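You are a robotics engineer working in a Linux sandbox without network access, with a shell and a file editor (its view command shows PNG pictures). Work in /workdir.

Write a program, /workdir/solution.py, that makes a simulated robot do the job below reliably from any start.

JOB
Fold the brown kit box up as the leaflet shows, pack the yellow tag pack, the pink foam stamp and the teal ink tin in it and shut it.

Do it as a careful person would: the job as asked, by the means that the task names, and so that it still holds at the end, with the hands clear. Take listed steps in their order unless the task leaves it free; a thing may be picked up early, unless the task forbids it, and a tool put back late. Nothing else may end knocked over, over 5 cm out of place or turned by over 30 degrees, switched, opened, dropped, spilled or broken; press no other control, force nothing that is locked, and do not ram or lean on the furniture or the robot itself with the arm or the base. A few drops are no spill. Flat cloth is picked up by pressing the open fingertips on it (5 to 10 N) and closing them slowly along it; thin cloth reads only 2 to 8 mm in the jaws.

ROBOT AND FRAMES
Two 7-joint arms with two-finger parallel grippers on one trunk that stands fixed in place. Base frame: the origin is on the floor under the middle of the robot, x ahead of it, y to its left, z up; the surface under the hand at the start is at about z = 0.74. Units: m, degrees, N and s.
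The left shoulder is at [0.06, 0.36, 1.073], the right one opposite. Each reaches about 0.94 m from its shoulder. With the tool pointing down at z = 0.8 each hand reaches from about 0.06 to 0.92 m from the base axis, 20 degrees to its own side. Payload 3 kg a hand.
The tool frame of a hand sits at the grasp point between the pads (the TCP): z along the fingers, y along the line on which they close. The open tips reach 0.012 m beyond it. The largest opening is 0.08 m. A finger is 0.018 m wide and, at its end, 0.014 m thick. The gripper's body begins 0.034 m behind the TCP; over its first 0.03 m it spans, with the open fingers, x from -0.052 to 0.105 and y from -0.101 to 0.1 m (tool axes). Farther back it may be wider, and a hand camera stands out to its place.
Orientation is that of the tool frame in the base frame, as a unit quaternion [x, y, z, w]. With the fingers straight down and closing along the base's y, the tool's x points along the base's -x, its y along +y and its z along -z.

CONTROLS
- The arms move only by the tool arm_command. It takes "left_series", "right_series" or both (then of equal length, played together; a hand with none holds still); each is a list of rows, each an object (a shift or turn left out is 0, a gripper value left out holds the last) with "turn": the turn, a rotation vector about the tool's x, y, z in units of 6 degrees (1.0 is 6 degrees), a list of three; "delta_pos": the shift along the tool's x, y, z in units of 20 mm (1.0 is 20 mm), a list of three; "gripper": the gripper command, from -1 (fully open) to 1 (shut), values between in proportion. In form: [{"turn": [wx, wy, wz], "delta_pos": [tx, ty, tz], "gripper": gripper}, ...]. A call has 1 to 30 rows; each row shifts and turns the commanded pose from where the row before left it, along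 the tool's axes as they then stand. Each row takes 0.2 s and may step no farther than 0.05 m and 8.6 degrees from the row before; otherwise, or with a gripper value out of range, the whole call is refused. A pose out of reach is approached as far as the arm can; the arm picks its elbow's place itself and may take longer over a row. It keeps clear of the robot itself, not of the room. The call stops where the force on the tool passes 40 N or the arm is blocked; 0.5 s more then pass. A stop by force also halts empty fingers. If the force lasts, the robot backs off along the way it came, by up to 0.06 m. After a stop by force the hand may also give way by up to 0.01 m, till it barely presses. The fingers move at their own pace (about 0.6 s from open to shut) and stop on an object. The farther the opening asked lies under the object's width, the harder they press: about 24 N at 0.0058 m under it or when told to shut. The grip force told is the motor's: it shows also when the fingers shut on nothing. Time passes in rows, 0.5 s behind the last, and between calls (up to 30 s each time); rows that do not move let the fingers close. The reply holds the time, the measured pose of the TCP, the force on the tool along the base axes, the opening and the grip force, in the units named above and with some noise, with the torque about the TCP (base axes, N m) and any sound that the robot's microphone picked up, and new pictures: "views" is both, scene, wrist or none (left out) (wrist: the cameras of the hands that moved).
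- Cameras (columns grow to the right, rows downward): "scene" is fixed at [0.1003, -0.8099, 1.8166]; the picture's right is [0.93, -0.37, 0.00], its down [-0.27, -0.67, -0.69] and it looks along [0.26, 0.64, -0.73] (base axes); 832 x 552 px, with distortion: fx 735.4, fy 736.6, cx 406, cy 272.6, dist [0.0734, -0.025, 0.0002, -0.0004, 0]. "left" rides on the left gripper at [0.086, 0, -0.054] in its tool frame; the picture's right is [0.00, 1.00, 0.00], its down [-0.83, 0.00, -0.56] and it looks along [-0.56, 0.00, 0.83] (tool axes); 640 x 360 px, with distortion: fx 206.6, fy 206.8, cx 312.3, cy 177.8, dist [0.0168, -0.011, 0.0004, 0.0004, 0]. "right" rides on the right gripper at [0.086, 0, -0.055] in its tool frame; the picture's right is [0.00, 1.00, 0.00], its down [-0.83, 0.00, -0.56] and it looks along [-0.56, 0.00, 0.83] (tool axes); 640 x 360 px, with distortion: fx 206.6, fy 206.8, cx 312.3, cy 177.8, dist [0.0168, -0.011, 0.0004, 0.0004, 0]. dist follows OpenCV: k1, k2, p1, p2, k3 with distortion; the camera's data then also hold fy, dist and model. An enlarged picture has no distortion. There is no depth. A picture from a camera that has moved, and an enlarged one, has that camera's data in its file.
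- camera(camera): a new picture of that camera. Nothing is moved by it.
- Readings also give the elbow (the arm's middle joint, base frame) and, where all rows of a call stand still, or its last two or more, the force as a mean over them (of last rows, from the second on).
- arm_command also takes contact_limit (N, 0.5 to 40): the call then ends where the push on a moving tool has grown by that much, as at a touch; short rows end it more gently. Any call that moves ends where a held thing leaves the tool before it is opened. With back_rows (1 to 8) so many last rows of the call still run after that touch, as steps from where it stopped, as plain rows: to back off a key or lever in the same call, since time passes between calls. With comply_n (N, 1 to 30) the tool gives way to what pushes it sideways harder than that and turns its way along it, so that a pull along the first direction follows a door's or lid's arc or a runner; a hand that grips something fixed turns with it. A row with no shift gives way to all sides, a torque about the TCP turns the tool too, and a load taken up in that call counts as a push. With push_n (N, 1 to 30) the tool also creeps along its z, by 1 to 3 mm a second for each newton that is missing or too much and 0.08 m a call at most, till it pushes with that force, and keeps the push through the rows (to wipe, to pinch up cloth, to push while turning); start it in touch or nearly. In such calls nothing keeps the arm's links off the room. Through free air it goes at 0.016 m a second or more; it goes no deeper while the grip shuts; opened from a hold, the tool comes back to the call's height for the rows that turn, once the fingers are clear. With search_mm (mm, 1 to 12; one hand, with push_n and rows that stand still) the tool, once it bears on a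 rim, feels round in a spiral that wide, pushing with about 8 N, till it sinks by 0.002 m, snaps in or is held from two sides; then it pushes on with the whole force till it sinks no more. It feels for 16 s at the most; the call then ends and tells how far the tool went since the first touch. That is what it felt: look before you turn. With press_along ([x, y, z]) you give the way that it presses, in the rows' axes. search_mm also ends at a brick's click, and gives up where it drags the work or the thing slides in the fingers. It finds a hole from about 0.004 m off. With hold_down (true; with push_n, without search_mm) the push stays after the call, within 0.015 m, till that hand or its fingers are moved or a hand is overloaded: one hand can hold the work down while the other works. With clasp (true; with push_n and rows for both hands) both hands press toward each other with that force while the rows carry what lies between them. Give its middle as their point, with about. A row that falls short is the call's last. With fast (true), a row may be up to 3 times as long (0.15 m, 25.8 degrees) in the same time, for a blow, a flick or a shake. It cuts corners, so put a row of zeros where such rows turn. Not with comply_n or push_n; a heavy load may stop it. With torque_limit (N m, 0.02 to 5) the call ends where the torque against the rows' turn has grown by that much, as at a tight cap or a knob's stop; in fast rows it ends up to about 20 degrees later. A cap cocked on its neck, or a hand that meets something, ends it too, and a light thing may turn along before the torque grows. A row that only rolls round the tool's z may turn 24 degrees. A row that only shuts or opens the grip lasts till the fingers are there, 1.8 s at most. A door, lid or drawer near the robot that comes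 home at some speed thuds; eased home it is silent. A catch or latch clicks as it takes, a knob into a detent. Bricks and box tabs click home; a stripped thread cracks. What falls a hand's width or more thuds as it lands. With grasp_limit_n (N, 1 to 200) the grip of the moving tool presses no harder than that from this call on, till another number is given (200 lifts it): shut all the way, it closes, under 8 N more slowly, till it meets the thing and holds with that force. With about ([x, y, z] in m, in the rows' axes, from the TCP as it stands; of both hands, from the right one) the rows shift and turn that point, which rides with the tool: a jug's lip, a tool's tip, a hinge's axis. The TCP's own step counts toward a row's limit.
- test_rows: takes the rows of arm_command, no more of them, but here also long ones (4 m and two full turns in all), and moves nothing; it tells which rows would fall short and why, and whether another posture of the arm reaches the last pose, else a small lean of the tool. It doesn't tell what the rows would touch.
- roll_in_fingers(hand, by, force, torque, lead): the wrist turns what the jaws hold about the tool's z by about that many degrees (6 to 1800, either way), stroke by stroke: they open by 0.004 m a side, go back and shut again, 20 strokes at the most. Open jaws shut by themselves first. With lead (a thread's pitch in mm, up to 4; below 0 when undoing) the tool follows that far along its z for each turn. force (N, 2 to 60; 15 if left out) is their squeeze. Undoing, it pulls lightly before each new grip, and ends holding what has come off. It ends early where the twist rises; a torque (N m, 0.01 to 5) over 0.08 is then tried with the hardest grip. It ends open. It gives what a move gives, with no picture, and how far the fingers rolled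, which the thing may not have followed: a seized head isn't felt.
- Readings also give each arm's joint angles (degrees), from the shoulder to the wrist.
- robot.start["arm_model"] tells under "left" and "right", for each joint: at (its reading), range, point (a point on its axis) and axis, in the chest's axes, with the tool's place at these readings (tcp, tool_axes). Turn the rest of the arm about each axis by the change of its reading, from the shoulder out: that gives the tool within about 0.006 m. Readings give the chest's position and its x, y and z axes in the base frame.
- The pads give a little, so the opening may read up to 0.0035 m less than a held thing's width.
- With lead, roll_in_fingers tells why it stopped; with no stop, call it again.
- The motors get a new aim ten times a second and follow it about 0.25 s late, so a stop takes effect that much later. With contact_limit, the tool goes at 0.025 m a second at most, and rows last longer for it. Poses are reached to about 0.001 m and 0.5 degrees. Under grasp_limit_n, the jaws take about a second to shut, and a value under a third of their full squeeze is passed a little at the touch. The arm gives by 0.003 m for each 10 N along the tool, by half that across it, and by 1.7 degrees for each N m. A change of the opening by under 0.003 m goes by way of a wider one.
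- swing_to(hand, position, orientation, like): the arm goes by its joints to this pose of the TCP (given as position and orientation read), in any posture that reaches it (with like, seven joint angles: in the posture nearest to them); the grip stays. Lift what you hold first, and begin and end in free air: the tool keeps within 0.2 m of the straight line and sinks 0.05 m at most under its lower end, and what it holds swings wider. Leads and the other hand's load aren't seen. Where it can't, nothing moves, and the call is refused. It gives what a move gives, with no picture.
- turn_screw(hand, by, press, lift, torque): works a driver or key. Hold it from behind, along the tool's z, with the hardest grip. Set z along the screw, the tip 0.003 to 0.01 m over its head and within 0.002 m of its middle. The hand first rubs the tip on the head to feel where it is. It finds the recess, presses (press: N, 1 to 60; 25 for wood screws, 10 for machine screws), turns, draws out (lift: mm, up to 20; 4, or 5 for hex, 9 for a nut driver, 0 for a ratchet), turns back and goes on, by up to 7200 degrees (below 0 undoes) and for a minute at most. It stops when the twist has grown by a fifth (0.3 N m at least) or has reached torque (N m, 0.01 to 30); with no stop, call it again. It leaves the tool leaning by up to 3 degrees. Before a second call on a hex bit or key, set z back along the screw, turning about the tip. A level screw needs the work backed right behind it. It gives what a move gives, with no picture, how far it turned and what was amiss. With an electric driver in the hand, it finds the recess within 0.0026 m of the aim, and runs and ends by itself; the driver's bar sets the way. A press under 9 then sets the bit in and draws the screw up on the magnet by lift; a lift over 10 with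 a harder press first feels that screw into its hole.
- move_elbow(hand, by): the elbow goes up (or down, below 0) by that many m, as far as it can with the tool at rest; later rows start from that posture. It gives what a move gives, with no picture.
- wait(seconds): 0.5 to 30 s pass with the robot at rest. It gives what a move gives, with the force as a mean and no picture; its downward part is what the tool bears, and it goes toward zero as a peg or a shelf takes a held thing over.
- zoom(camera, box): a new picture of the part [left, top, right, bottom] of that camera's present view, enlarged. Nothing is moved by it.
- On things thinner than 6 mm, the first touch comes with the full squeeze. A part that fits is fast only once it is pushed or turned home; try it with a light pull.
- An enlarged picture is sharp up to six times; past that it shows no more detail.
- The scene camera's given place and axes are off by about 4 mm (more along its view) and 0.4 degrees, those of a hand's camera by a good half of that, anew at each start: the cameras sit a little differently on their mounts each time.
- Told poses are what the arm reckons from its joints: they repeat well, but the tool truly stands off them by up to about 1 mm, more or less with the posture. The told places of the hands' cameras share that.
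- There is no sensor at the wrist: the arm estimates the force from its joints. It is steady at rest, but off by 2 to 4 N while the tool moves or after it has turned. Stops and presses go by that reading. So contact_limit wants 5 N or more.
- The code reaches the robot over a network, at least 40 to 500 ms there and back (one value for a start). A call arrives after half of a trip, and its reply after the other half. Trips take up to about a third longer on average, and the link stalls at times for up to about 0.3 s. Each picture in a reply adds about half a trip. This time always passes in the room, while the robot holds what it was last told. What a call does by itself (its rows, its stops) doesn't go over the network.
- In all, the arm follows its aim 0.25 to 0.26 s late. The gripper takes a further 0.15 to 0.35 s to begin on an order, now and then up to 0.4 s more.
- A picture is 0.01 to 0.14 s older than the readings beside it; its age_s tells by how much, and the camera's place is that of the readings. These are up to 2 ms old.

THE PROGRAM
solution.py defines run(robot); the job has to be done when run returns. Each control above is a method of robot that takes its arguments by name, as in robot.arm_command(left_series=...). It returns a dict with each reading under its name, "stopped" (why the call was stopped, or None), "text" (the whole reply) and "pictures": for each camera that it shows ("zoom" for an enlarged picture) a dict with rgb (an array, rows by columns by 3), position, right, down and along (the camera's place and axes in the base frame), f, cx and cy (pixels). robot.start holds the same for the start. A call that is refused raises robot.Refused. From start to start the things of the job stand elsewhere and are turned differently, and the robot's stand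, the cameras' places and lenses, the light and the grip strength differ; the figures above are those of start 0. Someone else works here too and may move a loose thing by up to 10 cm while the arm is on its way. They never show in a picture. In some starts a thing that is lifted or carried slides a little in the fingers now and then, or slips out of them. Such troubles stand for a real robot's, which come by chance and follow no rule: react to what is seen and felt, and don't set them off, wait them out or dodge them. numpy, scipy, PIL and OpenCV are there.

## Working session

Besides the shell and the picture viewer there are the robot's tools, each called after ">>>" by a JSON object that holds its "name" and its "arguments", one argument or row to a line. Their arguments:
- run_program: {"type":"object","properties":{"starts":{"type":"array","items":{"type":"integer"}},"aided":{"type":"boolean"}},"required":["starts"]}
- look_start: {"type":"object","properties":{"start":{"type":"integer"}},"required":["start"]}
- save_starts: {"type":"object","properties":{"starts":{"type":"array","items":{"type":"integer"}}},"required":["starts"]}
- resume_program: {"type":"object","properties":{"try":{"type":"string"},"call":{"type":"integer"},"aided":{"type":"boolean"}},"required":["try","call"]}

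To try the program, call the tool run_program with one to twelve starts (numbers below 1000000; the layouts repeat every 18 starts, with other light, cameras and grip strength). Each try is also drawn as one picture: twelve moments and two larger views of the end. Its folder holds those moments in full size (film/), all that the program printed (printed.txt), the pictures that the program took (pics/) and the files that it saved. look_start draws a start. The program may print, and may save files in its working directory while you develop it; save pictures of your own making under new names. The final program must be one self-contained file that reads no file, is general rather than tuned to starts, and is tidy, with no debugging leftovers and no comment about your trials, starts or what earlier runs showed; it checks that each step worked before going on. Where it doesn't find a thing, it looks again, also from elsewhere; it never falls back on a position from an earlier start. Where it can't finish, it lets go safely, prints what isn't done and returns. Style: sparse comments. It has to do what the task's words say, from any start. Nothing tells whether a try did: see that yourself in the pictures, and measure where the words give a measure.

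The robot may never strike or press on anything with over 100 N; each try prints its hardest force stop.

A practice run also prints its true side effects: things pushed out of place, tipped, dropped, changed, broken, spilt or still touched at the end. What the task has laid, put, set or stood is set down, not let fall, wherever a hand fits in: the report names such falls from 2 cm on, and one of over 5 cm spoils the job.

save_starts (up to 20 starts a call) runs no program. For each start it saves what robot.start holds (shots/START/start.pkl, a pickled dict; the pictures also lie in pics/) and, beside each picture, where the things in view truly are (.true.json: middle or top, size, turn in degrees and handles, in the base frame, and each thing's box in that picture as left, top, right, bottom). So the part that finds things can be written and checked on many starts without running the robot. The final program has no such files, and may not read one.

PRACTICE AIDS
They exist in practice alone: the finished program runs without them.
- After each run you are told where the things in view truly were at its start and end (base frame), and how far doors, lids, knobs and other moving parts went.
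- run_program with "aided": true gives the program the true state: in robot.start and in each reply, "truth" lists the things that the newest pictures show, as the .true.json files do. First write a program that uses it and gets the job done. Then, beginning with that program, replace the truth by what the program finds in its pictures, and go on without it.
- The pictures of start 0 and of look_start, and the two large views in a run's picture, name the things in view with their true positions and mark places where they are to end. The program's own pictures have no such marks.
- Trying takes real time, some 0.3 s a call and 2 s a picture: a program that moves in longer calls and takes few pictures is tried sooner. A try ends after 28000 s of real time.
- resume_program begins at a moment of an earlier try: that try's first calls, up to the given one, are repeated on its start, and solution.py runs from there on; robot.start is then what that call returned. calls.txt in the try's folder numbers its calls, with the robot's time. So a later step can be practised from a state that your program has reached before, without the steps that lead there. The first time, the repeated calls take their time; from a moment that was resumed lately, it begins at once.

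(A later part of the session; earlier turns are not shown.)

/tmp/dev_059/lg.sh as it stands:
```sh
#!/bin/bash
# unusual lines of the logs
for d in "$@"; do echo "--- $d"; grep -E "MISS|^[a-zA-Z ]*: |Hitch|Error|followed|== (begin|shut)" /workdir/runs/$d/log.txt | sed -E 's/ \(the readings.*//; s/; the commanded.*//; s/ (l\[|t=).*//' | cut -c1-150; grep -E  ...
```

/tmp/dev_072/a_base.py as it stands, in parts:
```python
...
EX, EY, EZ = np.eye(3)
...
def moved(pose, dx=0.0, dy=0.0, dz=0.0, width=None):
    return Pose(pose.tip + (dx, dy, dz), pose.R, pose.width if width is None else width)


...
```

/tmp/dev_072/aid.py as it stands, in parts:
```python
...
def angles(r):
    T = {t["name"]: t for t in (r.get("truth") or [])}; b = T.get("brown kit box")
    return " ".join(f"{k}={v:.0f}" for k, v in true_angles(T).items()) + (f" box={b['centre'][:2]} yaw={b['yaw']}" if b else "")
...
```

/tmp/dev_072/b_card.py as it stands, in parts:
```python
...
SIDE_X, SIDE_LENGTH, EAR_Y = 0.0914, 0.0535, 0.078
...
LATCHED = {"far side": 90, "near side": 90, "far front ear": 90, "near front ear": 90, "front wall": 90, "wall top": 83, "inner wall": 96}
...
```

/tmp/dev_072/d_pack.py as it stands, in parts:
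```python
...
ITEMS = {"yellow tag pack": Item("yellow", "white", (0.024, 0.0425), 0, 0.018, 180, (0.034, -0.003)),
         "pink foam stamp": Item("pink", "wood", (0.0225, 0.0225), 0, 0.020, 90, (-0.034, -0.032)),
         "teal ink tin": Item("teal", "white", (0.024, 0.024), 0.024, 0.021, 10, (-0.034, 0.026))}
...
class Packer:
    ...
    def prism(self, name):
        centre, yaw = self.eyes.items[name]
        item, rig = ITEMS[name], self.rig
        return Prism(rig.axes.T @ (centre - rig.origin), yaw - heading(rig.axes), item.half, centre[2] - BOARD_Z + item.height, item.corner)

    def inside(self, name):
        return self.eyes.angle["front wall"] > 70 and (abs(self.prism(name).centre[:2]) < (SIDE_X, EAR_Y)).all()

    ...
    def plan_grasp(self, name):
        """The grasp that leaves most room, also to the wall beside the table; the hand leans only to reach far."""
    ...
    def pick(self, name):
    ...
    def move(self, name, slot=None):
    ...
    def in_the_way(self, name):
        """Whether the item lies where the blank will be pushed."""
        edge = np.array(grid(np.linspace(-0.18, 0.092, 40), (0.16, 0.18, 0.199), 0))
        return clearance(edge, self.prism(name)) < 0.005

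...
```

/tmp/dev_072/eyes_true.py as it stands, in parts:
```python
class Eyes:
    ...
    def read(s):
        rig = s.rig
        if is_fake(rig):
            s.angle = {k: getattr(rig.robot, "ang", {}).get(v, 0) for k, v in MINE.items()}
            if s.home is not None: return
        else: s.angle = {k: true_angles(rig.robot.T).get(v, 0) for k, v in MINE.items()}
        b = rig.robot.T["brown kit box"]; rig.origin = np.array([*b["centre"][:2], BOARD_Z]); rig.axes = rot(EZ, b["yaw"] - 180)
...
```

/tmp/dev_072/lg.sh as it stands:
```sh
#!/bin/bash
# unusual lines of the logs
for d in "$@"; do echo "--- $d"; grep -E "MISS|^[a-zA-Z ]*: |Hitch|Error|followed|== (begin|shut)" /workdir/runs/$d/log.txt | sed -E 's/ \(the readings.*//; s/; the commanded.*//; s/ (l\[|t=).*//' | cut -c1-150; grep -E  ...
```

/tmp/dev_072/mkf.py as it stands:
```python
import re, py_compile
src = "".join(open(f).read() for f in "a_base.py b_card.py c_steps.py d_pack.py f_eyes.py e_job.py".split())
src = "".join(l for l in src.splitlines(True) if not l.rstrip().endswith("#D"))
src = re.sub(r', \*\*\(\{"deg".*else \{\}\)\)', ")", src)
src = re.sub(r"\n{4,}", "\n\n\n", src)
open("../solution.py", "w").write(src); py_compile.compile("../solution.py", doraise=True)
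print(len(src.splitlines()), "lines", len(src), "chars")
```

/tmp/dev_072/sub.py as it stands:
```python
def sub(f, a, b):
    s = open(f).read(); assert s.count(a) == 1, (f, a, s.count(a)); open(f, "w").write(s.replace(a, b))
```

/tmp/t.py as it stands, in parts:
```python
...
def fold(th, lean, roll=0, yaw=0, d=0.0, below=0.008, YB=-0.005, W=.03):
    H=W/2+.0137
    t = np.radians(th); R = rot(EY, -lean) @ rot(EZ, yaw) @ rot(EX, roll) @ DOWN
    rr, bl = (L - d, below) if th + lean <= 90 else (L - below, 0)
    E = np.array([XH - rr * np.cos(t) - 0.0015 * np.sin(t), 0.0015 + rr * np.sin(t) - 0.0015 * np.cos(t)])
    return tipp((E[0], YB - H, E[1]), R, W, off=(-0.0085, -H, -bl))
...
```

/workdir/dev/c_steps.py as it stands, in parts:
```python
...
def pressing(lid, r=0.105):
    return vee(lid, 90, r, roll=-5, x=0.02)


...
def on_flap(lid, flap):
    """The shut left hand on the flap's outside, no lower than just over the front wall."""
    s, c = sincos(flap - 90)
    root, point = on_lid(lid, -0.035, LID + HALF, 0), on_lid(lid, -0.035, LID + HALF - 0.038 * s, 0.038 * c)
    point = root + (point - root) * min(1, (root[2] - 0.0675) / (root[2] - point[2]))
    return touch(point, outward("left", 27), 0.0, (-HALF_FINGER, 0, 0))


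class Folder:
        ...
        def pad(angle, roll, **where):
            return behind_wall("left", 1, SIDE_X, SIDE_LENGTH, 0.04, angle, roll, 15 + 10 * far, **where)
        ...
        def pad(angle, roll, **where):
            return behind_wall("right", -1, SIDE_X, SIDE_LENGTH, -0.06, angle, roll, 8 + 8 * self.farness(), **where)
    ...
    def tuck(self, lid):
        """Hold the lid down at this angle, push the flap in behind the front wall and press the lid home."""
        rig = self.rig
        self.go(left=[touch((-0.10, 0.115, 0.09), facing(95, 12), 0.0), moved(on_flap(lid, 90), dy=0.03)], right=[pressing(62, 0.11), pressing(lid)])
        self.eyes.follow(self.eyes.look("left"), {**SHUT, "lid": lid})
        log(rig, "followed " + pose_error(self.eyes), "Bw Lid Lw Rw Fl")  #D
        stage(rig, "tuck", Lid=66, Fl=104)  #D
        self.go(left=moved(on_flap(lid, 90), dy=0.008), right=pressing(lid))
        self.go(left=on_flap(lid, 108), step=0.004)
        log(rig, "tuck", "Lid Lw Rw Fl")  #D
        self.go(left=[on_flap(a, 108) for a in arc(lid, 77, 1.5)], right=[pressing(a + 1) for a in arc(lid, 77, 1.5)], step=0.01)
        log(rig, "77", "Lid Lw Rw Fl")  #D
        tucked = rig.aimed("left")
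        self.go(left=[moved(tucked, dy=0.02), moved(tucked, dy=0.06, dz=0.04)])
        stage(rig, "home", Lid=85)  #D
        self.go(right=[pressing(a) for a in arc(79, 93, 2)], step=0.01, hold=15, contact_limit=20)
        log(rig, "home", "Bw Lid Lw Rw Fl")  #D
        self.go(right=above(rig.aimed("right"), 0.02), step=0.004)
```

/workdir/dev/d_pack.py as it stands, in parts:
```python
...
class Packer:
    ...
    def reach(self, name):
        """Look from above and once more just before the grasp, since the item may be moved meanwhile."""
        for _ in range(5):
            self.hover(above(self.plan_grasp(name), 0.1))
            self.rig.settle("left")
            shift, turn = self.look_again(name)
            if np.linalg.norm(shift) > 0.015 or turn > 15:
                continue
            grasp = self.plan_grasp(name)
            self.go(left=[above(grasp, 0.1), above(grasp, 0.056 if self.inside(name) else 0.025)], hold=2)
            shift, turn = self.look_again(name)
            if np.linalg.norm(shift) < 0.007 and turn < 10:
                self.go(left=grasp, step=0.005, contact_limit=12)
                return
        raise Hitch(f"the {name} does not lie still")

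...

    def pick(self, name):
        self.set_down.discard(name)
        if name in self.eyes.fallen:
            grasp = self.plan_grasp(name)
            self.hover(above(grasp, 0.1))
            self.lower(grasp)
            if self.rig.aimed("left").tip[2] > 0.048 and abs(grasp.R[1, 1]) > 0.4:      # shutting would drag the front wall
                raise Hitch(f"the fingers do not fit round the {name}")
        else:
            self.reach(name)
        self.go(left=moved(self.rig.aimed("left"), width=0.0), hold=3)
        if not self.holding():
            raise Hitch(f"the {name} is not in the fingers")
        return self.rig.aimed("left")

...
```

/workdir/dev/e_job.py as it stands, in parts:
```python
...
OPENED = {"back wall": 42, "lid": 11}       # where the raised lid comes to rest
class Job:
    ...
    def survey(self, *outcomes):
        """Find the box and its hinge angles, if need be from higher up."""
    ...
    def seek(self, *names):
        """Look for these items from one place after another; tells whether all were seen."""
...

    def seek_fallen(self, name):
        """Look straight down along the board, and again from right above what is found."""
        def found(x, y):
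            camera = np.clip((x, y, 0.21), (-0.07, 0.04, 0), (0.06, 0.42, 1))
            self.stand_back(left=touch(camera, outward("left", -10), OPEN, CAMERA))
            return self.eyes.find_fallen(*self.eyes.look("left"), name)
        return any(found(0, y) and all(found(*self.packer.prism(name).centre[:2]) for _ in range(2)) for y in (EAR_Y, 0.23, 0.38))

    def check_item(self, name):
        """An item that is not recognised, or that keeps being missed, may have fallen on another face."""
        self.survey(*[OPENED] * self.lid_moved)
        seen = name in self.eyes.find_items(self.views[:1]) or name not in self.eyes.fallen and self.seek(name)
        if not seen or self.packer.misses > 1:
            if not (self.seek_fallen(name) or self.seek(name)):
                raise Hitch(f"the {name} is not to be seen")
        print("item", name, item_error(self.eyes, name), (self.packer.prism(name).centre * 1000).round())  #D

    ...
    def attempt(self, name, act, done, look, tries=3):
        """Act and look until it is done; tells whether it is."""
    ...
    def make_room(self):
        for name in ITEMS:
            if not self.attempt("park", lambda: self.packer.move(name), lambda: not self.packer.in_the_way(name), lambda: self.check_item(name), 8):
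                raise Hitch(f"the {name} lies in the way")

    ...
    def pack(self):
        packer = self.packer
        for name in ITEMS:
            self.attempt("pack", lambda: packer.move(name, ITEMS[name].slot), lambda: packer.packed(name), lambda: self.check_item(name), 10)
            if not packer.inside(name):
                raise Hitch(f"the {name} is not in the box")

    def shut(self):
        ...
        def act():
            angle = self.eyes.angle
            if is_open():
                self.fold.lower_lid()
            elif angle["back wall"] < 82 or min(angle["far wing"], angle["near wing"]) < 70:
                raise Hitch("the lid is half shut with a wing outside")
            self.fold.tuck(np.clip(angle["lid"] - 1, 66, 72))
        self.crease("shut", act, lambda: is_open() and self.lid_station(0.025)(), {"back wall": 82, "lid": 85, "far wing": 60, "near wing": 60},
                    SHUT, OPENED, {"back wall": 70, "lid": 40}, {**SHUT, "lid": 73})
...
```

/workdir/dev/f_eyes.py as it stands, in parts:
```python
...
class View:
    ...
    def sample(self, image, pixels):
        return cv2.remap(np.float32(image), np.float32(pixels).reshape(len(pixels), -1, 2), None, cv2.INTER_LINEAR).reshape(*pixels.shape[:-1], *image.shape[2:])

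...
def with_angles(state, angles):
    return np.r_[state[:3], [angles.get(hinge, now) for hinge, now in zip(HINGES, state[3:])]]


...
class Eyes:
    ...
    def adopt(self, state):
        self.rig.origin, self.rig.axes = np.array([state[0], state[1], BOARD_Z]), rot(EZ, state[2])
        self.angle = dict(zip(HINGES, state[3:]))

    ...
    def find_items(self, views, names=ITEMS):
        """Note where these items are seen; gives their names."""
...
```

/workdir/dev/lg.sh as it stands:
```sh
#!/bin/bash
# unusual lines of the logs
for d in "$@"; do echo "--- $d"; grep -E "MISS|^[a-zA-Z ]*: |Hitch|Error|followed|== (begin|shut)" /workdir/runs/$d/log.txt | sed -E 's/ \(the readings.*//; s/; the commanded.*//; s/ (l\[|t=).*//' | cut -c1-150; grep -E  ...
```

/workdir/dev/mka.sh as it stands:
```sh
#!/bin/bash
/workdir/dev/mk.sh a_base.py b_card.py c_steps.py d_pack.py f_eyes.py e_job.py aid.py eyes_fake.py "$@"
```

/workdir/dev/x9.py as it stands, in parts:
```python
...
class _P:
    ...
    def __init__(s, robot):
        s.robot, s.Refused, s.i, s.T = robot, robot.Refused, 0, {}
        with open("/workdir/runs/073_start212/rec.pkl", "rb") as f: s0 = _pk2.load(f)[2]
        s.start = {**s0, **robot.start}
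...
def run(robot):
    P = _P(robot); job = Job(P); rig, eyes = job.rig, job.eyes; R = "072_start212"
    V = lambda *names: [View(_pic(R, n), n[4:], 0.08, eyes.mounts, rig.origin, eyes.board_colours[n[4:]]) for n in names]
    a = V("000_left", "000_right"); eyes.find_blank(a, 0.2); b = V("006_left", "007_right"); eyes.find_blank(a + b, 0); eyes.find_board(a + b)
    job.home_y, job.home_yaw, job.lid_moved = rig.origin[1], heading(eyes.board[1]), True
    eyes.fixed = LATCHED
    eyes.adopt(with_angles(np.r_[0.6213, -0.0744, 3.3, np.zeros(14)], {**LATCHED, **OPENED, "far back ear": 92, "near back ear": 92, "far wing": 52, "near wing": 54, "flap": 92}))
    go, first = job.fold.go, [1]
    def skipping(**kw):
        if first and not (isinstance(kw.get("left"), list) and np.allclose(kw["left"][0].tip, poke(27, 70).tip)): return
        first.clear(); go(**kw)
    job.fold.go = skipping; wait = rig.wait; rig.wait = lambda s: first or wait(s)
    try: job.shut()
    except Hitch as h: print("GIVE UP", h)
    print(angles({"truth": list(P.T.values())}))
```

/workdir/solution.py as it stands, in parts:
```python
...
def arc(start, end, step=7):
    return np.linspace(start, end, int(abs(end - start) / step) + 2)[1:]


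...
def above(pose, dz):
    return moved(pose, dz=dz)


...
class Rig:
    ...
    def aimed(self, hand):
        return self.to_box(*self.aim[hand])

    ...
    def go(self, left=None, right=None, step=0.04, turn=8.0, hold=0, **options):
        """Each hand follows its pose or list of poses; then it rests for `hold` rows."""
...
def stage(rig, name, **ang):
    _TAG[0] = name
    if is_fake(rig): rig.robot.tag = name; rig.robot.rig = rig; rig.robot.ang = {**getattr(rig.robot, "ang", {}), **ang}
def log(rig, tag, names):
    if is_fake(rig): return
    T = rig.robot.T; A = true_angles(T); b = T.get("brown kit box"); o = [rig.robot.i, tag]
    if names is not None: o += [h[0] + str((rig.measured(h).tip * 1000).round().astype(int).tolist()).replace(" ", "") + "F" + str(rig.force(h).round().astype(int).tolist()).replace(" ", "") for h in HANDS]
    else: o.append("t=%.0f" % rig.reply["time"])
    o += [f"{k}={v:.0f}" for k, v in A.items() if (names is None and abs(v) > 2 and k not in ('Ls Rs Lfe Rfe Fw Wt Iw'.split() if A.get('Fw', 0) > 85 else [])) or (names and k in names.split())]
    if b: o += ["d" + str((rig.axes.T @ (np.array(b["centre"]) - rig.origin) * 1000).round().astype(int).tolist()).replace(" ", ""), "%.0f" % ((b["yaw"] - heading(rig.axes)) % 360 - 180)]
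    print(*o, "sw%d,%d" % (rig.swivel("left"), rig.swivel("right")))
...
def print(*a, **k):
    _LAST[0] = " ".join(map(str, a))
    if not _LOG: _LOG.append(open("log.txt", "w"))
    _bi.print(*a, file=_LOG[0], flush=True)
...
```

```bash
cd /workdir/dev; python3 - <<'EOF'
from sub import sub
sub('c_steps.py', '''"""Hold the lid down at this angle, push the flap in behind the front wall and press the lid home."""''', '''"""Hold the lid down at this angle and push the flap in behind the front wall."""''')
sub('c_steps.py', '''        stage(rig, "home", Lid=85)  #D
        self.go(right=[pressing(a) for a in arc(79, 93, 2)], step=0.01, hold=15, contact_limit=20)
        log(rig, "home", "Bw Lid Lw Rw Fl")  #D
        self.go(right=above(rig.aimed("right"), 0.02), step=0.004)
''', '''
    def press_lid(self):
        stage(self.rig, "home", Lid=85)  #D
        self.go(right=[pressing(a) for a in arc(79, 93, 2)], step=0.01, hold=15, contact_limit=25)
        log(self.rig, "home", "Bw Lid Lw Rw Fl")  #D
        self.go(right=above(self.rig.aimed("right"), 0.02), step=0.004)
''')
sub('e_job.py', '''            self.fold.tuck(np.clip(angle["lid"] - 1, 66, 72))
''', '''            if angle["lid"] < 79:
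                self.fold.tuck(np.clip(angle["lid"] - 1, 66, 72))
            self.fold.press_lid()
''')
EOF
python3 mkf.py; awk 'length>145{print NR": "length": "$0}' ../solution.py
```

```text
1499 lines 78604 chars
246: 148:         PANELS[f"{_end} {_ear} ear"] = panel(f"{_end} side", _y * EY, EAR_Y, [(95.5, 78), (143, 78), (143, 119), (133, 139), (95.5, 139)], (_x, _y))
647: 149:         self.go(left=[touch((-0.10, 0.115, 0.09), facing(95, 12), 0.0), moved(on_flap(lid, 90), dy=0.03)], right=[pressing(62, 0.11), pressing(lid)])
986: 161:         return cv2.remap(np.float32(image), np.float32(pixels).reshape(len(pixels), -1, 2), None, cv2.INTER_LINEAR).reshape(*pixels.shape[:-1], *image.shape[2:])
1050: 151:         seen, own, white = (self.sample(mask & self.free, pixels) for mask in (True, self.colour[colour], self.colour["white"] & ~self.colour[colour]))
1120: 147:     starts = [with_angles(state, outcome) + np.pad((dx, dy), (0, len(state) - 2)) for outcome in [{}, *outcomes] for dx in shifts for dy in shifts]
1411: 148:             if not self.attempt("park", lambda: self.packer.move(name), lambda: not self.packer.in_the_way(name), lambda: self.check_item(name), 8):
```

```bash
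cd /workdir/dev; python3 - <<'EOF'
from sub import sub
sub('f_eyes.py', '''        return cv2.remap(np.float32(image), np.float32(pixels).reshape(len(pixels), -1, 2), None, cv2.INTER_LINEAR).reshape(*pixels.shape[:-1], *image.shape[2:])
''', '''        values = cv2.remap(np.float32(image), np.float32(pixels).reshape(len(pixels), -1, 2), None, cv2.INTER_LINEAR)
        return values.reshape(*pixels.shape[:-1], *image.shape[2:])
''')
sub('f_eyes.py', '''        seen, own, white = (self.sample(mask & self.free, pixels) for mask in (True, self.colour[colour], self.colour["white"] & ~self.colour[colour]))
''', '''        masks = True, self.colour[colour], self.colour["white"] & ~self.colour[colour]
        seen, own, white = (self.sample(mask & self.free, pixels) for mask in masks)
''')
sub('f_eyes.py', '''    starts = [with_angles(state, outcome) + np.pad((dx, dy), (0, len(state) - 2)) for outcome in [{}, *outcomes] for dx in shifts for dy in shifts]
''', '''    starts = [with_angles(state, outcome) + np.pad(shift, (0, len(state) - 2))
              for outcome in [{}, *outcomes] for shift in product(shifts, shifts)]
''')
sub('c_steps.py', '''moved(on_flap(lid, 90), dy=0.03)], right=[pressing(62''', '''moved(on_flap(lid, 90), dy=0.03)],
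                right=[pressing(62''')
sub('b_card.py', '''_y * EY, EAR_Y, [(95.5, 78)''', '''_y * EY, EAR_Y,
                                              [(95.5, 78)''')
sub('e_job.py', '''        for name in ITEMS:
            if not self.attempt("park", lambda: self.packer.move(name), lambda: not self.packer.in_the_way(name), lambda: self.check_item(name), 8):
''', '''        packer = self.packer
        for name in ITEMS:
            if not self.attempt("park", lambda: packer.move(name), lambda: not packer.in_the_way(name), lambda: self.check_item(name), 8):
''')
EOF
./mka.sh
```

```text
(no output)
```

>>> {"name": "run_program", "arguments": {
  "starts": [214,34],
  "aided": true
}}

```text
start 214: the program ran to its end; ended at 617 s after 359 calls; force stops 0; side effects: none; picture: runs/084_start214/film.png
truly, at the start (base frame, m): brown kit box middle [0.727, -0.003, 0.747], turned 175.0 degrees; yellow tag pack middle [0.752, 0.246, 0.755], turned 129.0 degrees; brown kit box inside top [0.727, -0.005, 0.749], turned 175.0 degrees; pink foam stamp middle [0.803, 0.447, 0.754], turned -88.0 degrees; teal ink tin middle [0.703, 0.451, 0.754], turned 126.0 degrees; brown kit box right back ear middle [0.6, -0.1, 0.747], turned to 0.0 degrees (shut 90.0, open 0.0); brown kit box right lid wing middle [0.6, -0.207, 0.747], turned to 0.0 degrees (shut 90.0, open 0.0); brown kit box right side middle [0.609, 0.008, 0.747], turned to 0.0 degrees (shut 90.0, open 0.0); brown kit box back wall middle [0.717, -0.111, 0.747], turned to -0.0 degrees (shut 90.0, open 0.0); brown kit box lid middle [0.708, -0.214, 0.747], turned to 0.0 degrees (shut 90.0, open 0.0); brown kit box right front ear middle [0.619, 0.115, 0.747], turned to -0.0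 degrees (shut 90.0, open 0.0); brown kit box lid flap middle [0.699, -0.312, 0.747], turned to 0.0 degrees (shut 90.0, open 0.0); brown kit box front wall middle [0.737, 0.105, 0.747], turned to -0.0 degrees (shut 90.0, open 0.0); black work board middle [0.815, -0.033, 0.743], turned -95.0 degrees; brown kit box left back ear middle [0.835, -0.121, 0.747], turned to 0.0 degrees (shut 90.0, open 0.0); brown kit box left lid wing middle [0.814, -0.227, 0.747], turned to 0.0 degrees (shut 90.0, open 0.0)
truly, at the end (base frame, m): brown kit box wall top middle [0.64, 0.007, 0.801], turned to 82.6 degrees (shut 90.0, open 0.0); brown kit box front wall middle [0.64, 0.01, 0.774], turned to 89.5 degrees (shut 90.0, open 0.0); brown kit box inner wall middle [0.641, 0.003, 0.775], turned to 96.5 degrees (shut 90.0, open 0.0); brown kit box lid middle [0.648, -0.076, 0.797], turned to 91.9 degrees (shut 90.0, open 0.0); brown kit box right lid wing middle [0.56, -0.081, 0.777], turned to 88.1 degrees (shut 90.0, open 0.0); brown kit box right side middle [0.556, -0.08, 0.774], turned to 89.9 degrees (shut 90.0, open 0.0); brown kit box left side middle [0.739, -0.063, 0.774], turned to 89.9 degrees (shut 90.0, open 0.0); brown kit box back wall middle [0.655, -0.152, 0.774], turned to 90.5 degrees (shut 90.0, open 0.0); black work board middle [0.815, -0.033, 0.743], turned -95.0 degrees; leaflet middle [0.986, -0.049, 0.879], turned -95.0 degrees; yellow t-shirt middle [0.851, -0.738, 0.773], its own corners (two of the hem, then the upper outer ends) [[0.941, -0.708, 0.75], [0.859, -0.701, 0.741], [0.78, -0.669, 0.745], [0.888, -0.824, 0.741]], the middle of its top edge [0.771, -0.777, 0.754], 20% lying open
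truly, parts that move: brown kit box right back ear turns from 90 (shut) to 0 (open) degrees: 0 at the start, -23.8 to 160 on the way, 91.9 at the end; brown kit box right lid wing turns from 90 (shut) to 0 (open) degrees: 0 at the start, -2.1 to 114.8 on the way, 88.1 at the end; brown kit box right side turns from 90 (shut) to 0 (open) degrees: 0 at the start, -3.8 to 144.9 on the way, 89.9 at the end; brown kit box back wall turns from 90 (shut) to 0 (open) degrees: -0 at the start, -5.6 to 90.5 on the way, 90.5 at the end; brown kit box lid turns from 90 (shut) to 0 (open) degrees: 0 at the start, -3.5 to 91.9 on the way, 91.9 at the end; brown kit box right front ear turns from 90 (shut) to 0 (open) degrees: -0 at the start, -23.8 to 146.7 on the way, 89.6 at the end; brown kit box lid flap turns from 90 (shut) to 0 (open) degrees: 0 at the start, 0 to 159.1 on the way, 92.1 at the end; brown kit box front wall turns from 90 (shut) to 0 (open) degrees: -0 at the start, -0 to 90.7 on the way, 89.5 at the end
END The box is folded, packed and shut. shut> call 359 Ls=90 Rs=90 Lfe=90 Rfe=90 Fw=90 Wt=83 Iw=96 Lbe=91 Rbe=92 Bw=90 Lid=92 Lw=88 Rw=88 Fl=92 box=[0.648, -0.071] yaw=-175.0

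start 34: the program ran to its end; ended at 657 s after 361 calls; force stops 0; side effects: none; picture: runs/084_start34/film.png
truly, at the start (base frame, m): brown kit box middle [0.727, -0.003, 0.747], turned 175.0 degrees; yellow tag pack middle [0.752, 0.246, 0.755], turned 129.0 degrees; brown kit box inside top [0.727, -0.005, 0.749], turned 175.0 degrees; pink foam stamp middle [0.803, 0.447, 0.754], turned -89.0 degrees; teal ink tin middle [0.703, 0.45, 0.754], turned 126.0 degrees; brown kit box right back ear middle [0.6, -0.1, 0.747], turned to 0.0 degrees (shut 90.0, open 0.0); brown kit box right lid wing middle [0.6, -0.207, 0.747], turned to 0.0 degrees (shut 90.0, open 0.0); brown kit box back wall middle [0.717, -0.111, 0.747], turned to -0.0 degrees (shut 90.0, open 0.0); brown kit box lid middle [0.708, -0.214, 0.747], turned to 0.0 degrees (shut 90.0, open 0.0); brown kit box right side middle [0.609, 0.007, 0.747], turned to 0.0 degrees (shut 90.0, open 0.0); brown kit box lid flap middle [0.699, -0.312, 0.747], turned to 0.0 degrees (shut 90.0, open 0.0); brown kit box left lid wing middle [0.814, -0.227, 0.747], turned to 0.0 degrees (shut 90.0, open 0.0); brown kit box left back ear middle [0.835, -0.121, 0.747], turned to 0.0 degrees (shut 90.0, open 0.0); black work board middle [0.815, -0.033, 0.743], turned -95.0 degrees; brown kit box right front ear middle [0.619, 0.114, 0.747], turned to -0.0 degrees (shut 90.0, open 0.0); brown kit box left side middle [0.845, -0.014, 0.747], turned to 0.0 degrees (shut 90.0, open 0.0)
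truly, at the end (base frame, m): brown kit box wall top middle [0.642, 0.006, 0.801], turned to 81.1 degrees (shut 90.0, open 0.0); brown kit box front wall middle [0.641, 0.01, 0.774], turned to 89.5 degrees (shut 90.0, open 0.0); brown kit box inner wall middle [0.642, 0.003, 0.775], turned to 98.0 degrees (shut 90.0, open 0.0); brown kit box lid middle [0.648, -0.076, 0.797], turned to 91.9 degrees (shut 90.0, open 0.0); brown kit box right lid wing middle [0.56, -0.08, 0.777], turned to 88.1 degrees (shut 90.0, open 0.0); brown kit box right side middle [0.556, -0.079, 0.774], turned to 89.9 degrees (shut 90.0, open 0.0); brown kit box left side middle [0.739, -0.065, 0.774], turned to 89.8 degrees (shut 90.0, open 0.0); brown kit box back wall middle [0.653, -0.153, 0.774], turned to 90.5 degrees (shut 90.0, open 0.0); black work board middle [0.815, -0.033, 0.743], turned -95.0 degrees; leaflet middle [0.986, -0.049, 0.879], turned -95.0 degrees
truly, parts that move: brown kit box right back ear turns from 90 (shut) to 0 (open) degrees: 0 at the start, -26.1 to 156.2 on the way, 90.3 at the end; brown kit box right lid wing turns from 90 (shut) to 0 (open) degrees: 0 at the start, -2.4 to 110.7 on the way, 88.1 at the end; brown kit box back wall turns from 90 (shut) to 0 (open) degrees: -0 at the start, -5.2 to 90.5 on the way, 90.5 at the end; brown kit box lid turns from 90 (shut) to 0 (open) degrees: 0 at the start, -3.2 to 91.9 on the way, 91.9 at the end; brown kit box right side turns from 90 (shut) to 0 (open) degrees: 0 at the start, -3.5 to 145.7 on the way, 89.9 at the end; brown kit box lid flap turns from 90 (shut) to 0 (open) degrees: 0 at the start, 0 to 159.6 on the way, 92.6 at the end; brown kit box left lid wing turns from 90 (shut) to 0 (open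) degrees: 0 at the start, 0 to 109.9 on the way, 88 at the end; brown kit box left back ear turns from 90 (shut) to 0 (open) degrees: 0 at the start, -27.5 to 161.8 on the way, 93.2 at the end
END The box is folded, packed and shut. shut> call 361 Ls=90 Rs=90 Lfe=90 Rfe=90 Fw=90 Wt=81 Iw=98 Lbe=93 Rbe=90 Bw=90 Lid=92 Lw=88 Rw=88 Fl=93 box=[0.647, -0.072] yaw=-176.0
```

```bash
cd /workdir/dev; R=$(ls -d ../runs/* | tail -2 | xargs -n1 basename); ./lg.sh $R; for r in $R; do grep -E "^(plan|again|item|fallen)|squeezed| up |== (far|near) wing" ../runs/$r/log.txt | cut -c1-130; echo; done
```

```text
--- 084_start214
6 == begin sup0.88 err-0.8,-0.1,-0.0 
MISS 49 left [ 4.7 -0.3  7.5] [ 3.  2. 12.]
MISS 95 right [ 1.3 -0.2  4.2] [-1.  2. -1.]
MISS 143 left [ 1.  -0.3  4.3] [-1. -1. -1.]
348 followed sup0.59 err0.1,0.4,-0.0 
359 == shut sup0.73 err-0.6,1.4,-0.1 Fl:92~73
pack  x3; sup0.59 sup0.65 
--- 084_start34
6 == begin sup0.87 err-0.8,1.5,-0.1 
MISS 148 left [ 0.2 -0.2  4.7] [ 0.  1. -2.]
350 followed sup0.66 err-0.5,1.1,0.2 
361 == shut sup0.71 err-0.3,1.9,-0.1 
pack  x3; sup0.62 sup0.66 
plan yellow tag pack room 9 az 44 [0.004 0.249 0.006] [0. 0.]
again sc0.59 err0,-1,0,0 [-1. -0.  0.]
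plan yellow tag pack room 9 az 44 [0.003 0.249 0.006] [0. 0.]
again sc0.58 err1,-1,0,-2 [1. 0. 0.]
item yellow tag pack sc0.69 err1,-0,0,-1 [ 12. 269.   0.]
177 == far wing sup0.70 err-1.1,0.5,0.2  t=313 Lbe=91 Rbe=92 Lw=62 d[1,0,1] -0 sw7,35
191 == near wing sup0.71 err-1.0,0.1,0.1  t=343 Lbe=91 Rbe=92 Lw=62 Rw=62 d[1,0,1] 0 sw10,34
plan yellow tag pack room 9 az 81 [0.132 0.334 0.006] [0. 0.]
again sc0.61 err-1,1,0,1 [-1.  1.  0.]
plan yellow tag pack room 9 az 83 [0.13  0.335 0.006] [0. 0.]
again sc0.62 err-1,1,0,1 [0. 0. 0.]
item yellow tag pack sc0.66 err0,-1,0,0 [35. -6.  3.]
plan pink foam stamp room 6 az -177 [0.18  0.517 0.003] [0. 0.]
again sc0.61 err-2,1,0,2 [-2.  1. -0.]
plan pink foam stamp room 6 az 179 [0.178 0.518 0.003] [0. 0.]
again sc0.55 err-3,1,0,4 [-0. -0.  0.]
item pink foam stamp sc0.63 err-0,1,0,-2 [-34. -33.   3.]
plan teal ink tin room 7 az 127 [0.077 0.522 0.004] [0. 0.]
again sc0.85 err-3,1,0,4 [ 1.  4. -1.]
plan teal ink tin room 7 az 127 [0.079 0.526 0.004] [0. 0.]
again sc0.64 err-1,0,0,4 [ 2. -1. -0.]
item teal ink tin sc0.83 err0,1,0,2 [-34.  24.   3.]
337 up l[-50,74,57]F[-4,2,18] r[70,-9,142]F[1,-1,-2] Bw=42 Lid=36 Lw=62 Rw=62 d[1,0,2] 0 sw14,58
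342 squeezed l[-93,-17,148]F[-9,4,3] r[44,-25,149]F[11,-2,-3] Bw=87 Lid=29 Lw=110 Rw=107 d[-1,3,2] 1 sw-11,61

plan yellow tag pack room 9 az 44 [0.003 0.249 0.006] [0. 0.]
again sc0.60 err1,1,0,-2 [1. 1. 0.]
plan yellow tag pack room 9 az 42 [0.004 0.25  0.006] [0. 0.]
again sc0.58 err1,1,0,0 [0. 0. 0.]
item yellow tag pack sc0.67 err0,1,0,0 [  9. 269.   0.]
181 == far wing sup0.70 err-1.2,1.8,0.2  t=337 Lbe=94 Rbe=90 Lw=61 d[2,-1,1] 0 sw5,36
195 == near wing sup0.76 err-1.3,1.6,0.2  t=370 Lbe=94 Rbe=90 Lw=61 Rw=62 d[2,-2,1] -1 sw7,35
plan yellow tag pack room 9 az 83 [0.131 0.337 0.006] [0. 0.]
again sc0.60 err-1,2,0,0 [-0.  1.  0.]
plan yellow tag pack room 9 az 83 [0.131 0.338 0.006] [0. 0.]
again sc0.62 err0,2,0,0 [ 1. -0.  0.]
item yellow tag pack sc0.66 err-1,1,0,-1 [32. -3.  3.]
plan pink foam stamp room 6 az -177 [0.181 0.519 0.003] [0. 0.]
again sc0.63 err-2,0,0,2 [-1. -1.  0.]
plan pink foam stamp room 6 az 179 [0.18  0.518 0.003] [0. 0.]
again sc0.61 err-2,0,0,4 [-1.  0.  0.]
item pink foam stamp sc0.69 err-2,3,0,-2 [-35. -33.   3.]
plan teal ink tin room 7 az 127 [0.081 0.525 0.004] [0. 0.]
again sc0.86 err-3,2,0,4 [-0.  3. -1.]
plan teal ink tin room 7 az 127 [0.081 0.528 0.004] [0. 0.]
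again sc0.64 err-2,1,0,4 [ 1. -1.  0.]
item teal ink tin sc0.88 err-1,3,0,3 [-35.  23.   3.]
340 up l[-49,73,58]F[-4,1,21] r[71,-9,142]F[2,-1,0] Bw=42 Lid=36 Lw=61 Rw=62 d[1,-1,2] 0 sw14,57
345 squeezed l[-92,-17,147]F[-8,0,3] r[44,-24,149]F[10,-3,0] Bw=88 Lid=29 Lw=110 Rw=104 d[1,0,2] 0 sw-11,60
```

```bash
cd /workdir/dev; ls ../runs/072_start214/pics | head -12 | tr '\n' ' '; python3 - <<'EOF'
s = open('x9.py').read()
s = s[:s.index('    eyes.adopt(')].replace('R = "072_start212"', 'R = "072_start214"').replace('073_start212', '084_start214')
import glob, os
p = sorted(os.path.basename(f)[:-4] for f in glob.glob('../runs/072_start214/pics/*.png'))
s = s.replace('"006_left", "007_right"', f'"{p[3]}", "{p[4]}"')
s += '''    eyes.adopt(with_angles(np.r_[0.647, -0.073, 3.5, np.zeros(14)], {**LATCHED, **OPENED, "far back ear": 92, "near back ear": 92, "far wing": 52, "near wing": 54, "flap": 92}))
    job.survey(OPENED); eyes.find_items(job.views[:1]); job.packer.set_down.add("yellow tag pack"); job.seek("pink foam stamp", "teal ink tin")
    try: job.pack(); job.shut()
    except Hitch as h: print("GIVE UP", h)
    print(angles({"truth": list(P.T.values())}))
'''
open('x11.py', 'w').write(s)
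EOF
cat a_base.py b_card.py c_steps.py d_pack.py f_eyes.py e_job.py aid.py x11.py > ../solution.py; python3 -m py_compile ../solution.py
```

```text
000_left.json 000_left.png 000_right.json 000_right.png 000_scene.json 000_scene.png 006_left.json 006_left.png 007_right.json 007_right.png 011_left.json 011_left.png 
```

>>> {"name": "resume_program", "arguments": {
  "try": "072_start214",
  "call": 289,
  "aided": true
}}

```text
start 214: the program ran to its end; ended at 902 s after 312 calls; force stops 0; side effects: none; picture: runs/085_start214/film.png
truly, at the start (base frame, m): brown kit box middle [0.727, -0.003, 0.747], turned 175.0 degrees; yellow tag pack middle [0.752, 0.246, 0.755], turned 129.0 degrees; brown kit box inside top [0.727, -0.005, 0.749], turned 175.0 degrees; pink foam stamp middle [0.803, 0.447, 0.754], turned -88.0 degrees; teal ink tin middle [0.703, 0.451, 0.754], turned 126.0 degrees; brown kit box right back ear middle [0.6, -0.1, 0.747], turned to 0.0 degrees (shut 90.0, open 0.0); brown kit box right lid wing middle [0.6, -0.207, 0.747], turned to 0.0 degrees (shut 90.0, open 0.0); brown kit box right side middle [0.609, 0.008, 0.747], turned to 0.0 degrees (shut 90.0, open 0.0); brown kit box back wall middle [0.717, -0.111, 0.747], turned to -0.0 degrees (shut 90.0, open 0.0); brown kit box lid middle [0.708, -0.214, 0.747], turned to 0.0 degrees (shut 90.0, open 0.0); brown kit box right front ear middle [0.619, 0.115, 0.747], turned to -0.0 degrees (shut 90.0, open 0.0); brown kit box lid flap middle [0.699, -0.312, 0.747], turned to 0.0 degrees (shut 90.0, open 0.0); brown kit box front wall middle [0.737, 0.105, 0.747], turned to -0.0 degrees (shut 90.0, open 0.0); black work board middle [0.815, -0.033,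 0.743], turned -95.0 degrees; brown kit box left back ear middle [0.835, -0.121, 0.747], turned to 0.0 degrees (shut 90.0, open 0.0); brown kit box left lid wing middle [0.814, -0.227, 0.747], turned to 0.0 degrees (shut 90.0, open 0.0)
truly, at the end (base frame, m): brown kit box middle [0.646, -0.077, 0.747], turned -177.0 degrees; yellow tag pack middle [0.68, -0.079, 0.758], turned -177.0 degrees; brown kit box inside top [0.646, -0.079, 0.749], turned -177.0 degrees; pink foam stamp middle [0.892, 0.493, 0.75], turned -89.0 degrees; teal ink tin middle [0.703, 0.452, 0.754], turned 126.0 degrees; brown kit box lid flap middle [0.656, -0.272, 0.917], turned to 92.5 degrees (shut 90.0, open 0.0); brown kit box lid middle [0.655, -0.244, 0.844], turned to 11.1 degrees (shut 90.0, open 0.0); brown kit box right lid wing middle [0.555, -0.238, 0.857], turned to 53.8 degrees (shut 90.0, open 0.0); brown kit box left lid wing middle [0.753, -0.228, 0.856], turned to 52.1 degrees (shut 90.0, open 0.0); brown kit box back wall middle [0.651, -0.179, 0.765], turned to 41.8 degrees (shut 90.0, open 0.0); brown kit box wall top middle [0.642, 0.001, 0.801], turned to 81.6 degrees (shut 90.0, open 0.0); brown kit box right side middle [0.555, -0.082, 0.774], turned to 90.2 degrees (shut 90.0, open 0.0); brown kit box left side middle [0.737, -0.072, 0.774], turned to 90.3 degrees (shut 90.0, open 0.0); brown kit box front wall middle [0.642, 0.005, 0.774], turned to 89.5 degrees (shut 90.0, open 0.0); brown kit box inner wall middle [0.642, -0.003, 0.775], turned to 97.6 degrees (shut 90.0, open 0.0); black work board middle [0.815, -0.033, 0.743], turned -95.0 degrees
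truly, parts that move: brown kit box right back ear turns from 90 (shut) to 0 (open) degrees: 0 at the start, -27.2 to 159.9 on the way, 92.3 at the end; brown kit box right lid wing turns from 90 (shut) to 0 (open) degrees: 0 at the start, -2.3 to 95.9 on the way, 53.8 at the end; brown kit box right side turns from 90 (shut) to 0 (open) degrees: 0 at the start, -3.4 to 146.1 on the way, 90.2 at the end; brown kit box back wall turns from 90 (shut) to 0 (open) degrees: -0 at the start, -5.4 to 90.5 on the way, 41.8 at the end; brown kit box lid turns from 90 (shut) to 0 (open) degrees: 0 at the start, -3.3 to 26.9 on the way, 11.1 at the end; brown kit box right front ear turns from 90 (shut) to 0 (open) degrees: -0 at the start, -27.2 to 147.1 on the way, 89.6 at the end; brown kit box lid flap turns from 90 (shut) to 0 (open) degrees: 0 at the start, 0 to 159.7 on the way, 92.5 at the end; brown kit box front wall turns from 90 (shut) to 0 (open) degrees: -0 at the start, -0 to 90.7 on the way, 89.5 at the end
. 70.] sc0.65 err-297,-523,9,2
item pink foam stamp sc0.67 err-2,0,0,-1 [272. 558.  -6.]
152 == pack sup0.76 err-0.3,0.1,-0.2  t=695 Lbe=91 Rbe=92 Bw=42 Lid=11 Lw=52 Rw=54 Fl=92 d[0,0,1] 0 sw0,32
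plan pink foam stamp room 6 az 177 [0.272 0.558 0.006] [-22.   0.]
again sc0.51 err-5,-0,0,-1 [-4. -0.  0.]
plan pink foam stamp room 6 az 177 [0.268 0.558 0.006] [-22.   0.]
pack: the pink foam stamp is no longer there
fallen [109.  80.] sc0.65 err-301,-529,9,12
item pink foam stamp sc0.67 err-1,0,0,-1 [274. 558.  -6.]
184 == pack sup0.77 err-0.6,0.2,-0.1  t=737 Lbe=91 Rbe=92 Bw=42 Lid=11 Lw=52 Rw=54 Fl=92 d[1,0,1] 0 sw0,32
plan pink foam stamp room 6 az 177 [0.274 0.558 0.006] [-22.   0.]
again sc0.55 err-5,-1,0,-1 [-4. -1.  0.]
plan pink foam stamp room 6 az 177 [0.27  0.556 0.006] [-22.   0.]
pack: the pink foam stamp is no longer there
fallen [87. 77.] sc0.67 err-302,-521,9,1
item pink foam stamp sc0.66 err-1,0,0,-1 [272. 558.  -6.]
216 == pack sup0.72 err-0.1,-0.1,-0.2  t=778 Lbe=91 Rbe=92 Bw=42 Lid=11 Lw=52 Rw=54 Fl=92 d[0,0,1] 0 sw0,32
plan pink foam stamp room 6 az 177 [0.272 0.558 0.006] [-22.   0.]
again sc0.53 err-5,-1,0,-1 [-4. -1.  0.]
plan pink foam stamp room 6 az 177 [0.268 0.557 0.006] [-22.   0.]
pack: the pink foam stamp is no longer there
fallen [88. 81.] sc0.66 err-300,-539,9,2
item pink foam stamp sc0.65 err-2,0,0,-1 [273. 558.  -6.]
248 == pack sup0.73 err-0.7,0.1,-0.1  t=820 Lbe=91 Rbe=92 Bw=42 Lid=11 Lw=52 Rw=54 Fl=92 d[1,0,1] 0 sw0,32
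plan pink foam stamp room 6 az 177 [0.273 0.558 0.006] [-22.   0.]
again sc0.52 err-5,-1,0,-1 [-3. -2.  0.]
plan pink foam stamp room 6 az 177 [0.27  0.556 0.006] [-22.   0.]
pack: the pink foam stamp is no longer there
fallen [100.  66.] sc0.67 err-294,-525,9,2
item pink foam stamp sc0.66 err-2,1,0,-1 [272. 558.  -6.]
280 == pack sup0.71 err-0.4,0.5,-0.1  t=861 Lbe=91 Rbe=92 Bw=42 Lid=11 Lw=52 Rw=54 Fl=92 d[0,0,1] 0 sw0,32
plan pink foam stamp room 6 az 177 [0.272 0.558 0.006] [-22.   0.]
again sc0.51 err-5,-1,0,-1 [-4. -1.  0.]
plan pink foam stamp room 6 az 177 [0.269 0.556 0.006] [-22.   0.]
pack: the pink foam stamp is no longer there
fallen [101.  72.] sc0.67 err-294,-522,9,2
item pink foam stamp sc0.65 err-1,0,0,-1 [274. 558.  -6.]
312 == pack sup0.71 err-0.7,0.0,-0.1  t=902 Lbe=91 Rbe=92 Bw=42 Lid=11 Lw=52 Rw=54 Fl=92 d[1,0,1] 0 sw0,32
GIVE UP the pink foam stamp is not in the box
Ls=90 Rs=90 Lfe=90 Rfe=90 Fw=90 Wt=82 Iw=98 Lbe=91 Rbe=92 Bw=42 Lid=11 Lw=52 Rw=54 Fl=92 box=[0.646, -0.077] yaw=-177.0
```

```bash
cd /workdir/dev; for d in ../runs/06[3-9]_* ../runs/07[01]_*; do [ -f $d/log.txt ] && { grep -h "^fallen" $d/log.txt | sed -E 's/fallen \[ *([0-9]+)\. +([0-9]+)\.\].*(err[-0-9]+,[-0-9]+|at).*/\1x\2 \3/' | tr '\n' ';'; }; done; echo; grep -hE "^plan.*\[ ?-?(8|15|22)\. " ../runs/0[4-8]*/log.txt | head; grep -E "^fallen" ../runs/085_start214/printed.txt | cut -c1-60; cat ff.py
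```

```text
46x46 err-0,-0;45x45 err-0,1;45x45 err-0,0;45x46 err0,-1;45x45 err-0,-0;45x45 err-0,-0;46x46 err-0,-0;46x45 err0,1;46x45 err0,1;46x46 err-1,-1;46x45 err-0,0;45x45 err-1,-0;45x45 err-1,-1;46x45 err-0,0;46x45 err-1,0;45x46 err-1,0;46x45 err-0,1;46x45 err-0,1;45x46 err-0,-1;45x45 err-0,-0;46x45 err-0,-0;53x55 err-1,-7;53x55 err0,-0;55x53 err0,-0;107x14 err82,-180;60x181 err-19,-189;109x9 err93,-183;110x12 err81,-179;177x60 err-11,-169;116x9 err93,-186;114x15 err83,-181;220x63 err11,-172;119x9 err80,-191;111x9 err81,-189;221x57 err11,-183;123x7 err79,-193;109x8 err83,-190;9x111 err-87,-319;165x8 err77,-181;107x8 err81,-178;9x106 err-88,-313;163x8 err71,-170;104x8 err80,-165;9x96 err-88,-309;50x50 err-0,1;50x50 err0,1;50x50 err0,1;81x71 err13,6;71x76 err-6,7;72x76 err3,6;52x44 err-1,-20;49x73 err-1,-5;49x85 err-1,0;45x44 err-1,-1;46x45 err0,0;46x46 err0,-0;43x44 err0,2;44x44 err-0,1;44x44 err-0,1;45x33 err0,-6;45x45 err-0,1;45x44 err-0,1;43x44 err-1,-1;45x44 err-0,0;45x45 err-0,-0;69x67 err-9,3;68x69 err4,2;69x68 err-2,3;46x45 err-1,1;45x45 err-1,1;45x44 err-1,1;45x37 err-0,-5;44x45 err-1,2;45x44 err-1,1;46x45 err-1,0;45x45 err-0,1;45x45 err-0,1;79x56 err15,3;71x63 err-8,5;71x62 err4,5;43x42 err1,1;43x44 err0,1;44x44 err0,1;44x37 err1,-3;43x43 err1,1;44x43 err0,1;44x44 err1,1;44x43 err1,1;43x43 err1,0;44x38 err-0,-4;44x43 err0,1;44x42 err0,0;43x36 err-0,-2;45x43 err1,0;44x43 err1,0;47x45 err0,-0;47x47 err0,1;48x48 err0,1;50x24 err2,-29;50x71 err0,-5;50x85 err-1,2;62x87 err1,2;50x85 err-1,2;50x85 err-1,2;51x55 err-1,-13;49x84 err-2,3;49x84 err-2,2;51x85 err-1,2;50x85 err-1,2;50x86 err-1,2;44x44 err-1,1;47x47 err-1,1;48x48 err-1,0;42x42 err-1,2;44x43 err-1,3;44x44 err-2,3;42x37 err-1,2;45x43 err-1,2;45x43 err-1,3;45x40 err-2,4;46x41 err-1,4;47x41 err-0,4;45x35 err-2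,6;47x36 err-1,8;47x37 err-1,8;46x35 err-1,6;46x37 err-0,7;47x37 err-0,7;45x45 err-2,2;46x45 err-1,2;46x46 err-2,2;47x45 err-1,1;47x46 err-1,2;47x46 err-0,2;50x25 err0,-6;51x23 err-1,1;51x24 err-0,1;45x44 err-0,1;45x44 err-0,2;45x44 err-0,2;44x46 err-1,1;45x44 err0,1;44x44 err0,1;47x32 err-1,-7;45x44 err0,1;45x45 err-0,1;43x42 err-1,-1;45x45 err-1,0;45x45 err-1,0;44x43 err0,1;44x44 err-1,1;44x44 err-0,1;44x43 err-0,-2;45x44 err1,-0;45x45 err0,-1;51x25 err1,-3;51x25 err0,-1;50x25 err0,-2;45x45 err0,1;45x44 err1,1;45x44 err0,1;46x45 err-1,1;46x45 err-0,1;45x45 err0,1;
fallen [ 76. 101.] sc0.66 err-291,-527,9,-5
fallen [90. 90.] sc0.66 err-297,-540,9,-7
fallen [101.  72.] sc0.64 err-295,-523,9,2
fallen [97. 70.] sc0.65 err-297,-523,9,2
fallen [109.  80.] sc0.65 err-301,-529,9,12
fallen [87. 77.] sc0.67 err-302,-521,9,1
fallen [88. 81.] sc0.66 err-300,-539,9,2
fallen [100.  66.] sc0.67 err-294,-525,9,2
fallen [101.  72.] sc0.67 err-294,-522,9,2
"""ff.py RUN:call:item ... : the fallen-item finder on recorded pictures"""
from vlib import *
ims = []
for a in sys.argv[1:]:
    run, c, k = a.split(':'); name = [n for n in ITEMS if n.startswith(k)][0]
    i, tag, r, T = [s for s in surveys(run) if s[0] >= int(c) and 'left' in s[2]['pictures']][0]; st = true_state(T)
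    rig = R0(); E = Eyes(rig); E.adopt(st); E.fixed = {}
    b = T['black work board']; A = rot(EZ, b['yaw'] + 90); E.board, E.leaflet, E.board_end = (np.r_[b['centre'][:2], .746] - .25 * A[:, 0], A), .33, .45
    E.items = {n: (np.r_[T[n]['centre'][:2], .746], T[n]['yaw']) for n in ITEMS}
    rig.robot = type('R', (), dict(T=T))(); E.scores = dict.fromkeys(ITEMS, 0)
    v = views_of(r, E.mounts, ('left',), o=rig.origin)[0]; print(i, E.find_fallen(v, name))
    w = cv2.applyColorMap(np.uint8(np.clip(v.colour[ITEMS[name].plain] * (v.shade + .1) / 1.2 * 255, 0, 255)), cv2.COLORMAP_TURBO)[..., ::-1]
    im = np.uint8(np.clip(v.rgb * 1.4, 0, 255)); cv2.drawContours(im, cv2.findContours(DBG[0], 0, 1)[0], -1, (0, 255, 0), 1)
    ims += [im[:260, 110:530], w[:260, 110:530]]
save(ims, 4 if len(ims) > 4 else 2)
```

```bash
cd /workdir/dev; python3 - <<'EOF'
from sub import sub
sub('d_pack.py', '''            self.go(left=[above(grasp, 0.1), above(grasp, 0.056 if self.inside(name) else 0.025)], hold=2)
''', '''            height = 0.056 if self.inside(name) else 0.025 - 0.14 * grasp.R[2, 0]      # a lean brings the camera down
            self.go(left=[above(grasp, 0.1), above(grasp, height)], hold=2)
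''')
sub('d_pack.py', '''        if name in self.eyes.fallen:
            grasp = self.plan_grasp(name)''', '''        if name in self.eyes.fallen or self.misses > 2:
            grasp = self.plan_grasp(name)''')
sub('d_pack.py', '''    def pick(self, name):
''', '''    def pick(self, name):
        """Where close looks are of no help, go by the last view from farther off."""
''')
sub('e_job.py', '''    def seek_fallen(self, name):
        """Look straight down along the board, and again from right above what is found."""
''', '''    def seek_fallen(self, name, spots):
        """Look straight down on these spots, and again from right above what is found."""
''')
sub('e_job.py', '''        return any(found(0, y) and all(found(*self.packer.prism(name).centre[:2]) for _ in range(2)) for y in (EAR_Y, 0.23, 0.38))
''', '''        return any(found(*spot) and all(found(*self.packer.prism(name).centre[:2]) for _ in range(2)) for spot in spots)
''')
sub('e_job.py', '''            if not (self.seek_fallen(name) or self.seek(name)):
''', '''            spots = [self.packer.prism(name).centre[:2]] if seen else [(0, EAR_Y), (0, 0.23), (0, 0.38)]
            if not (self.seek_fallen(name, spots) or self.seek(name)):
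''')
EOF
cat a_base.py b_card.py c_steps.py d_pack.py f_eyes.py e_job.py aid.py x11.py > ../solution.py; python3 -m py_compile ../solution.py
```

```text
(no output)
```

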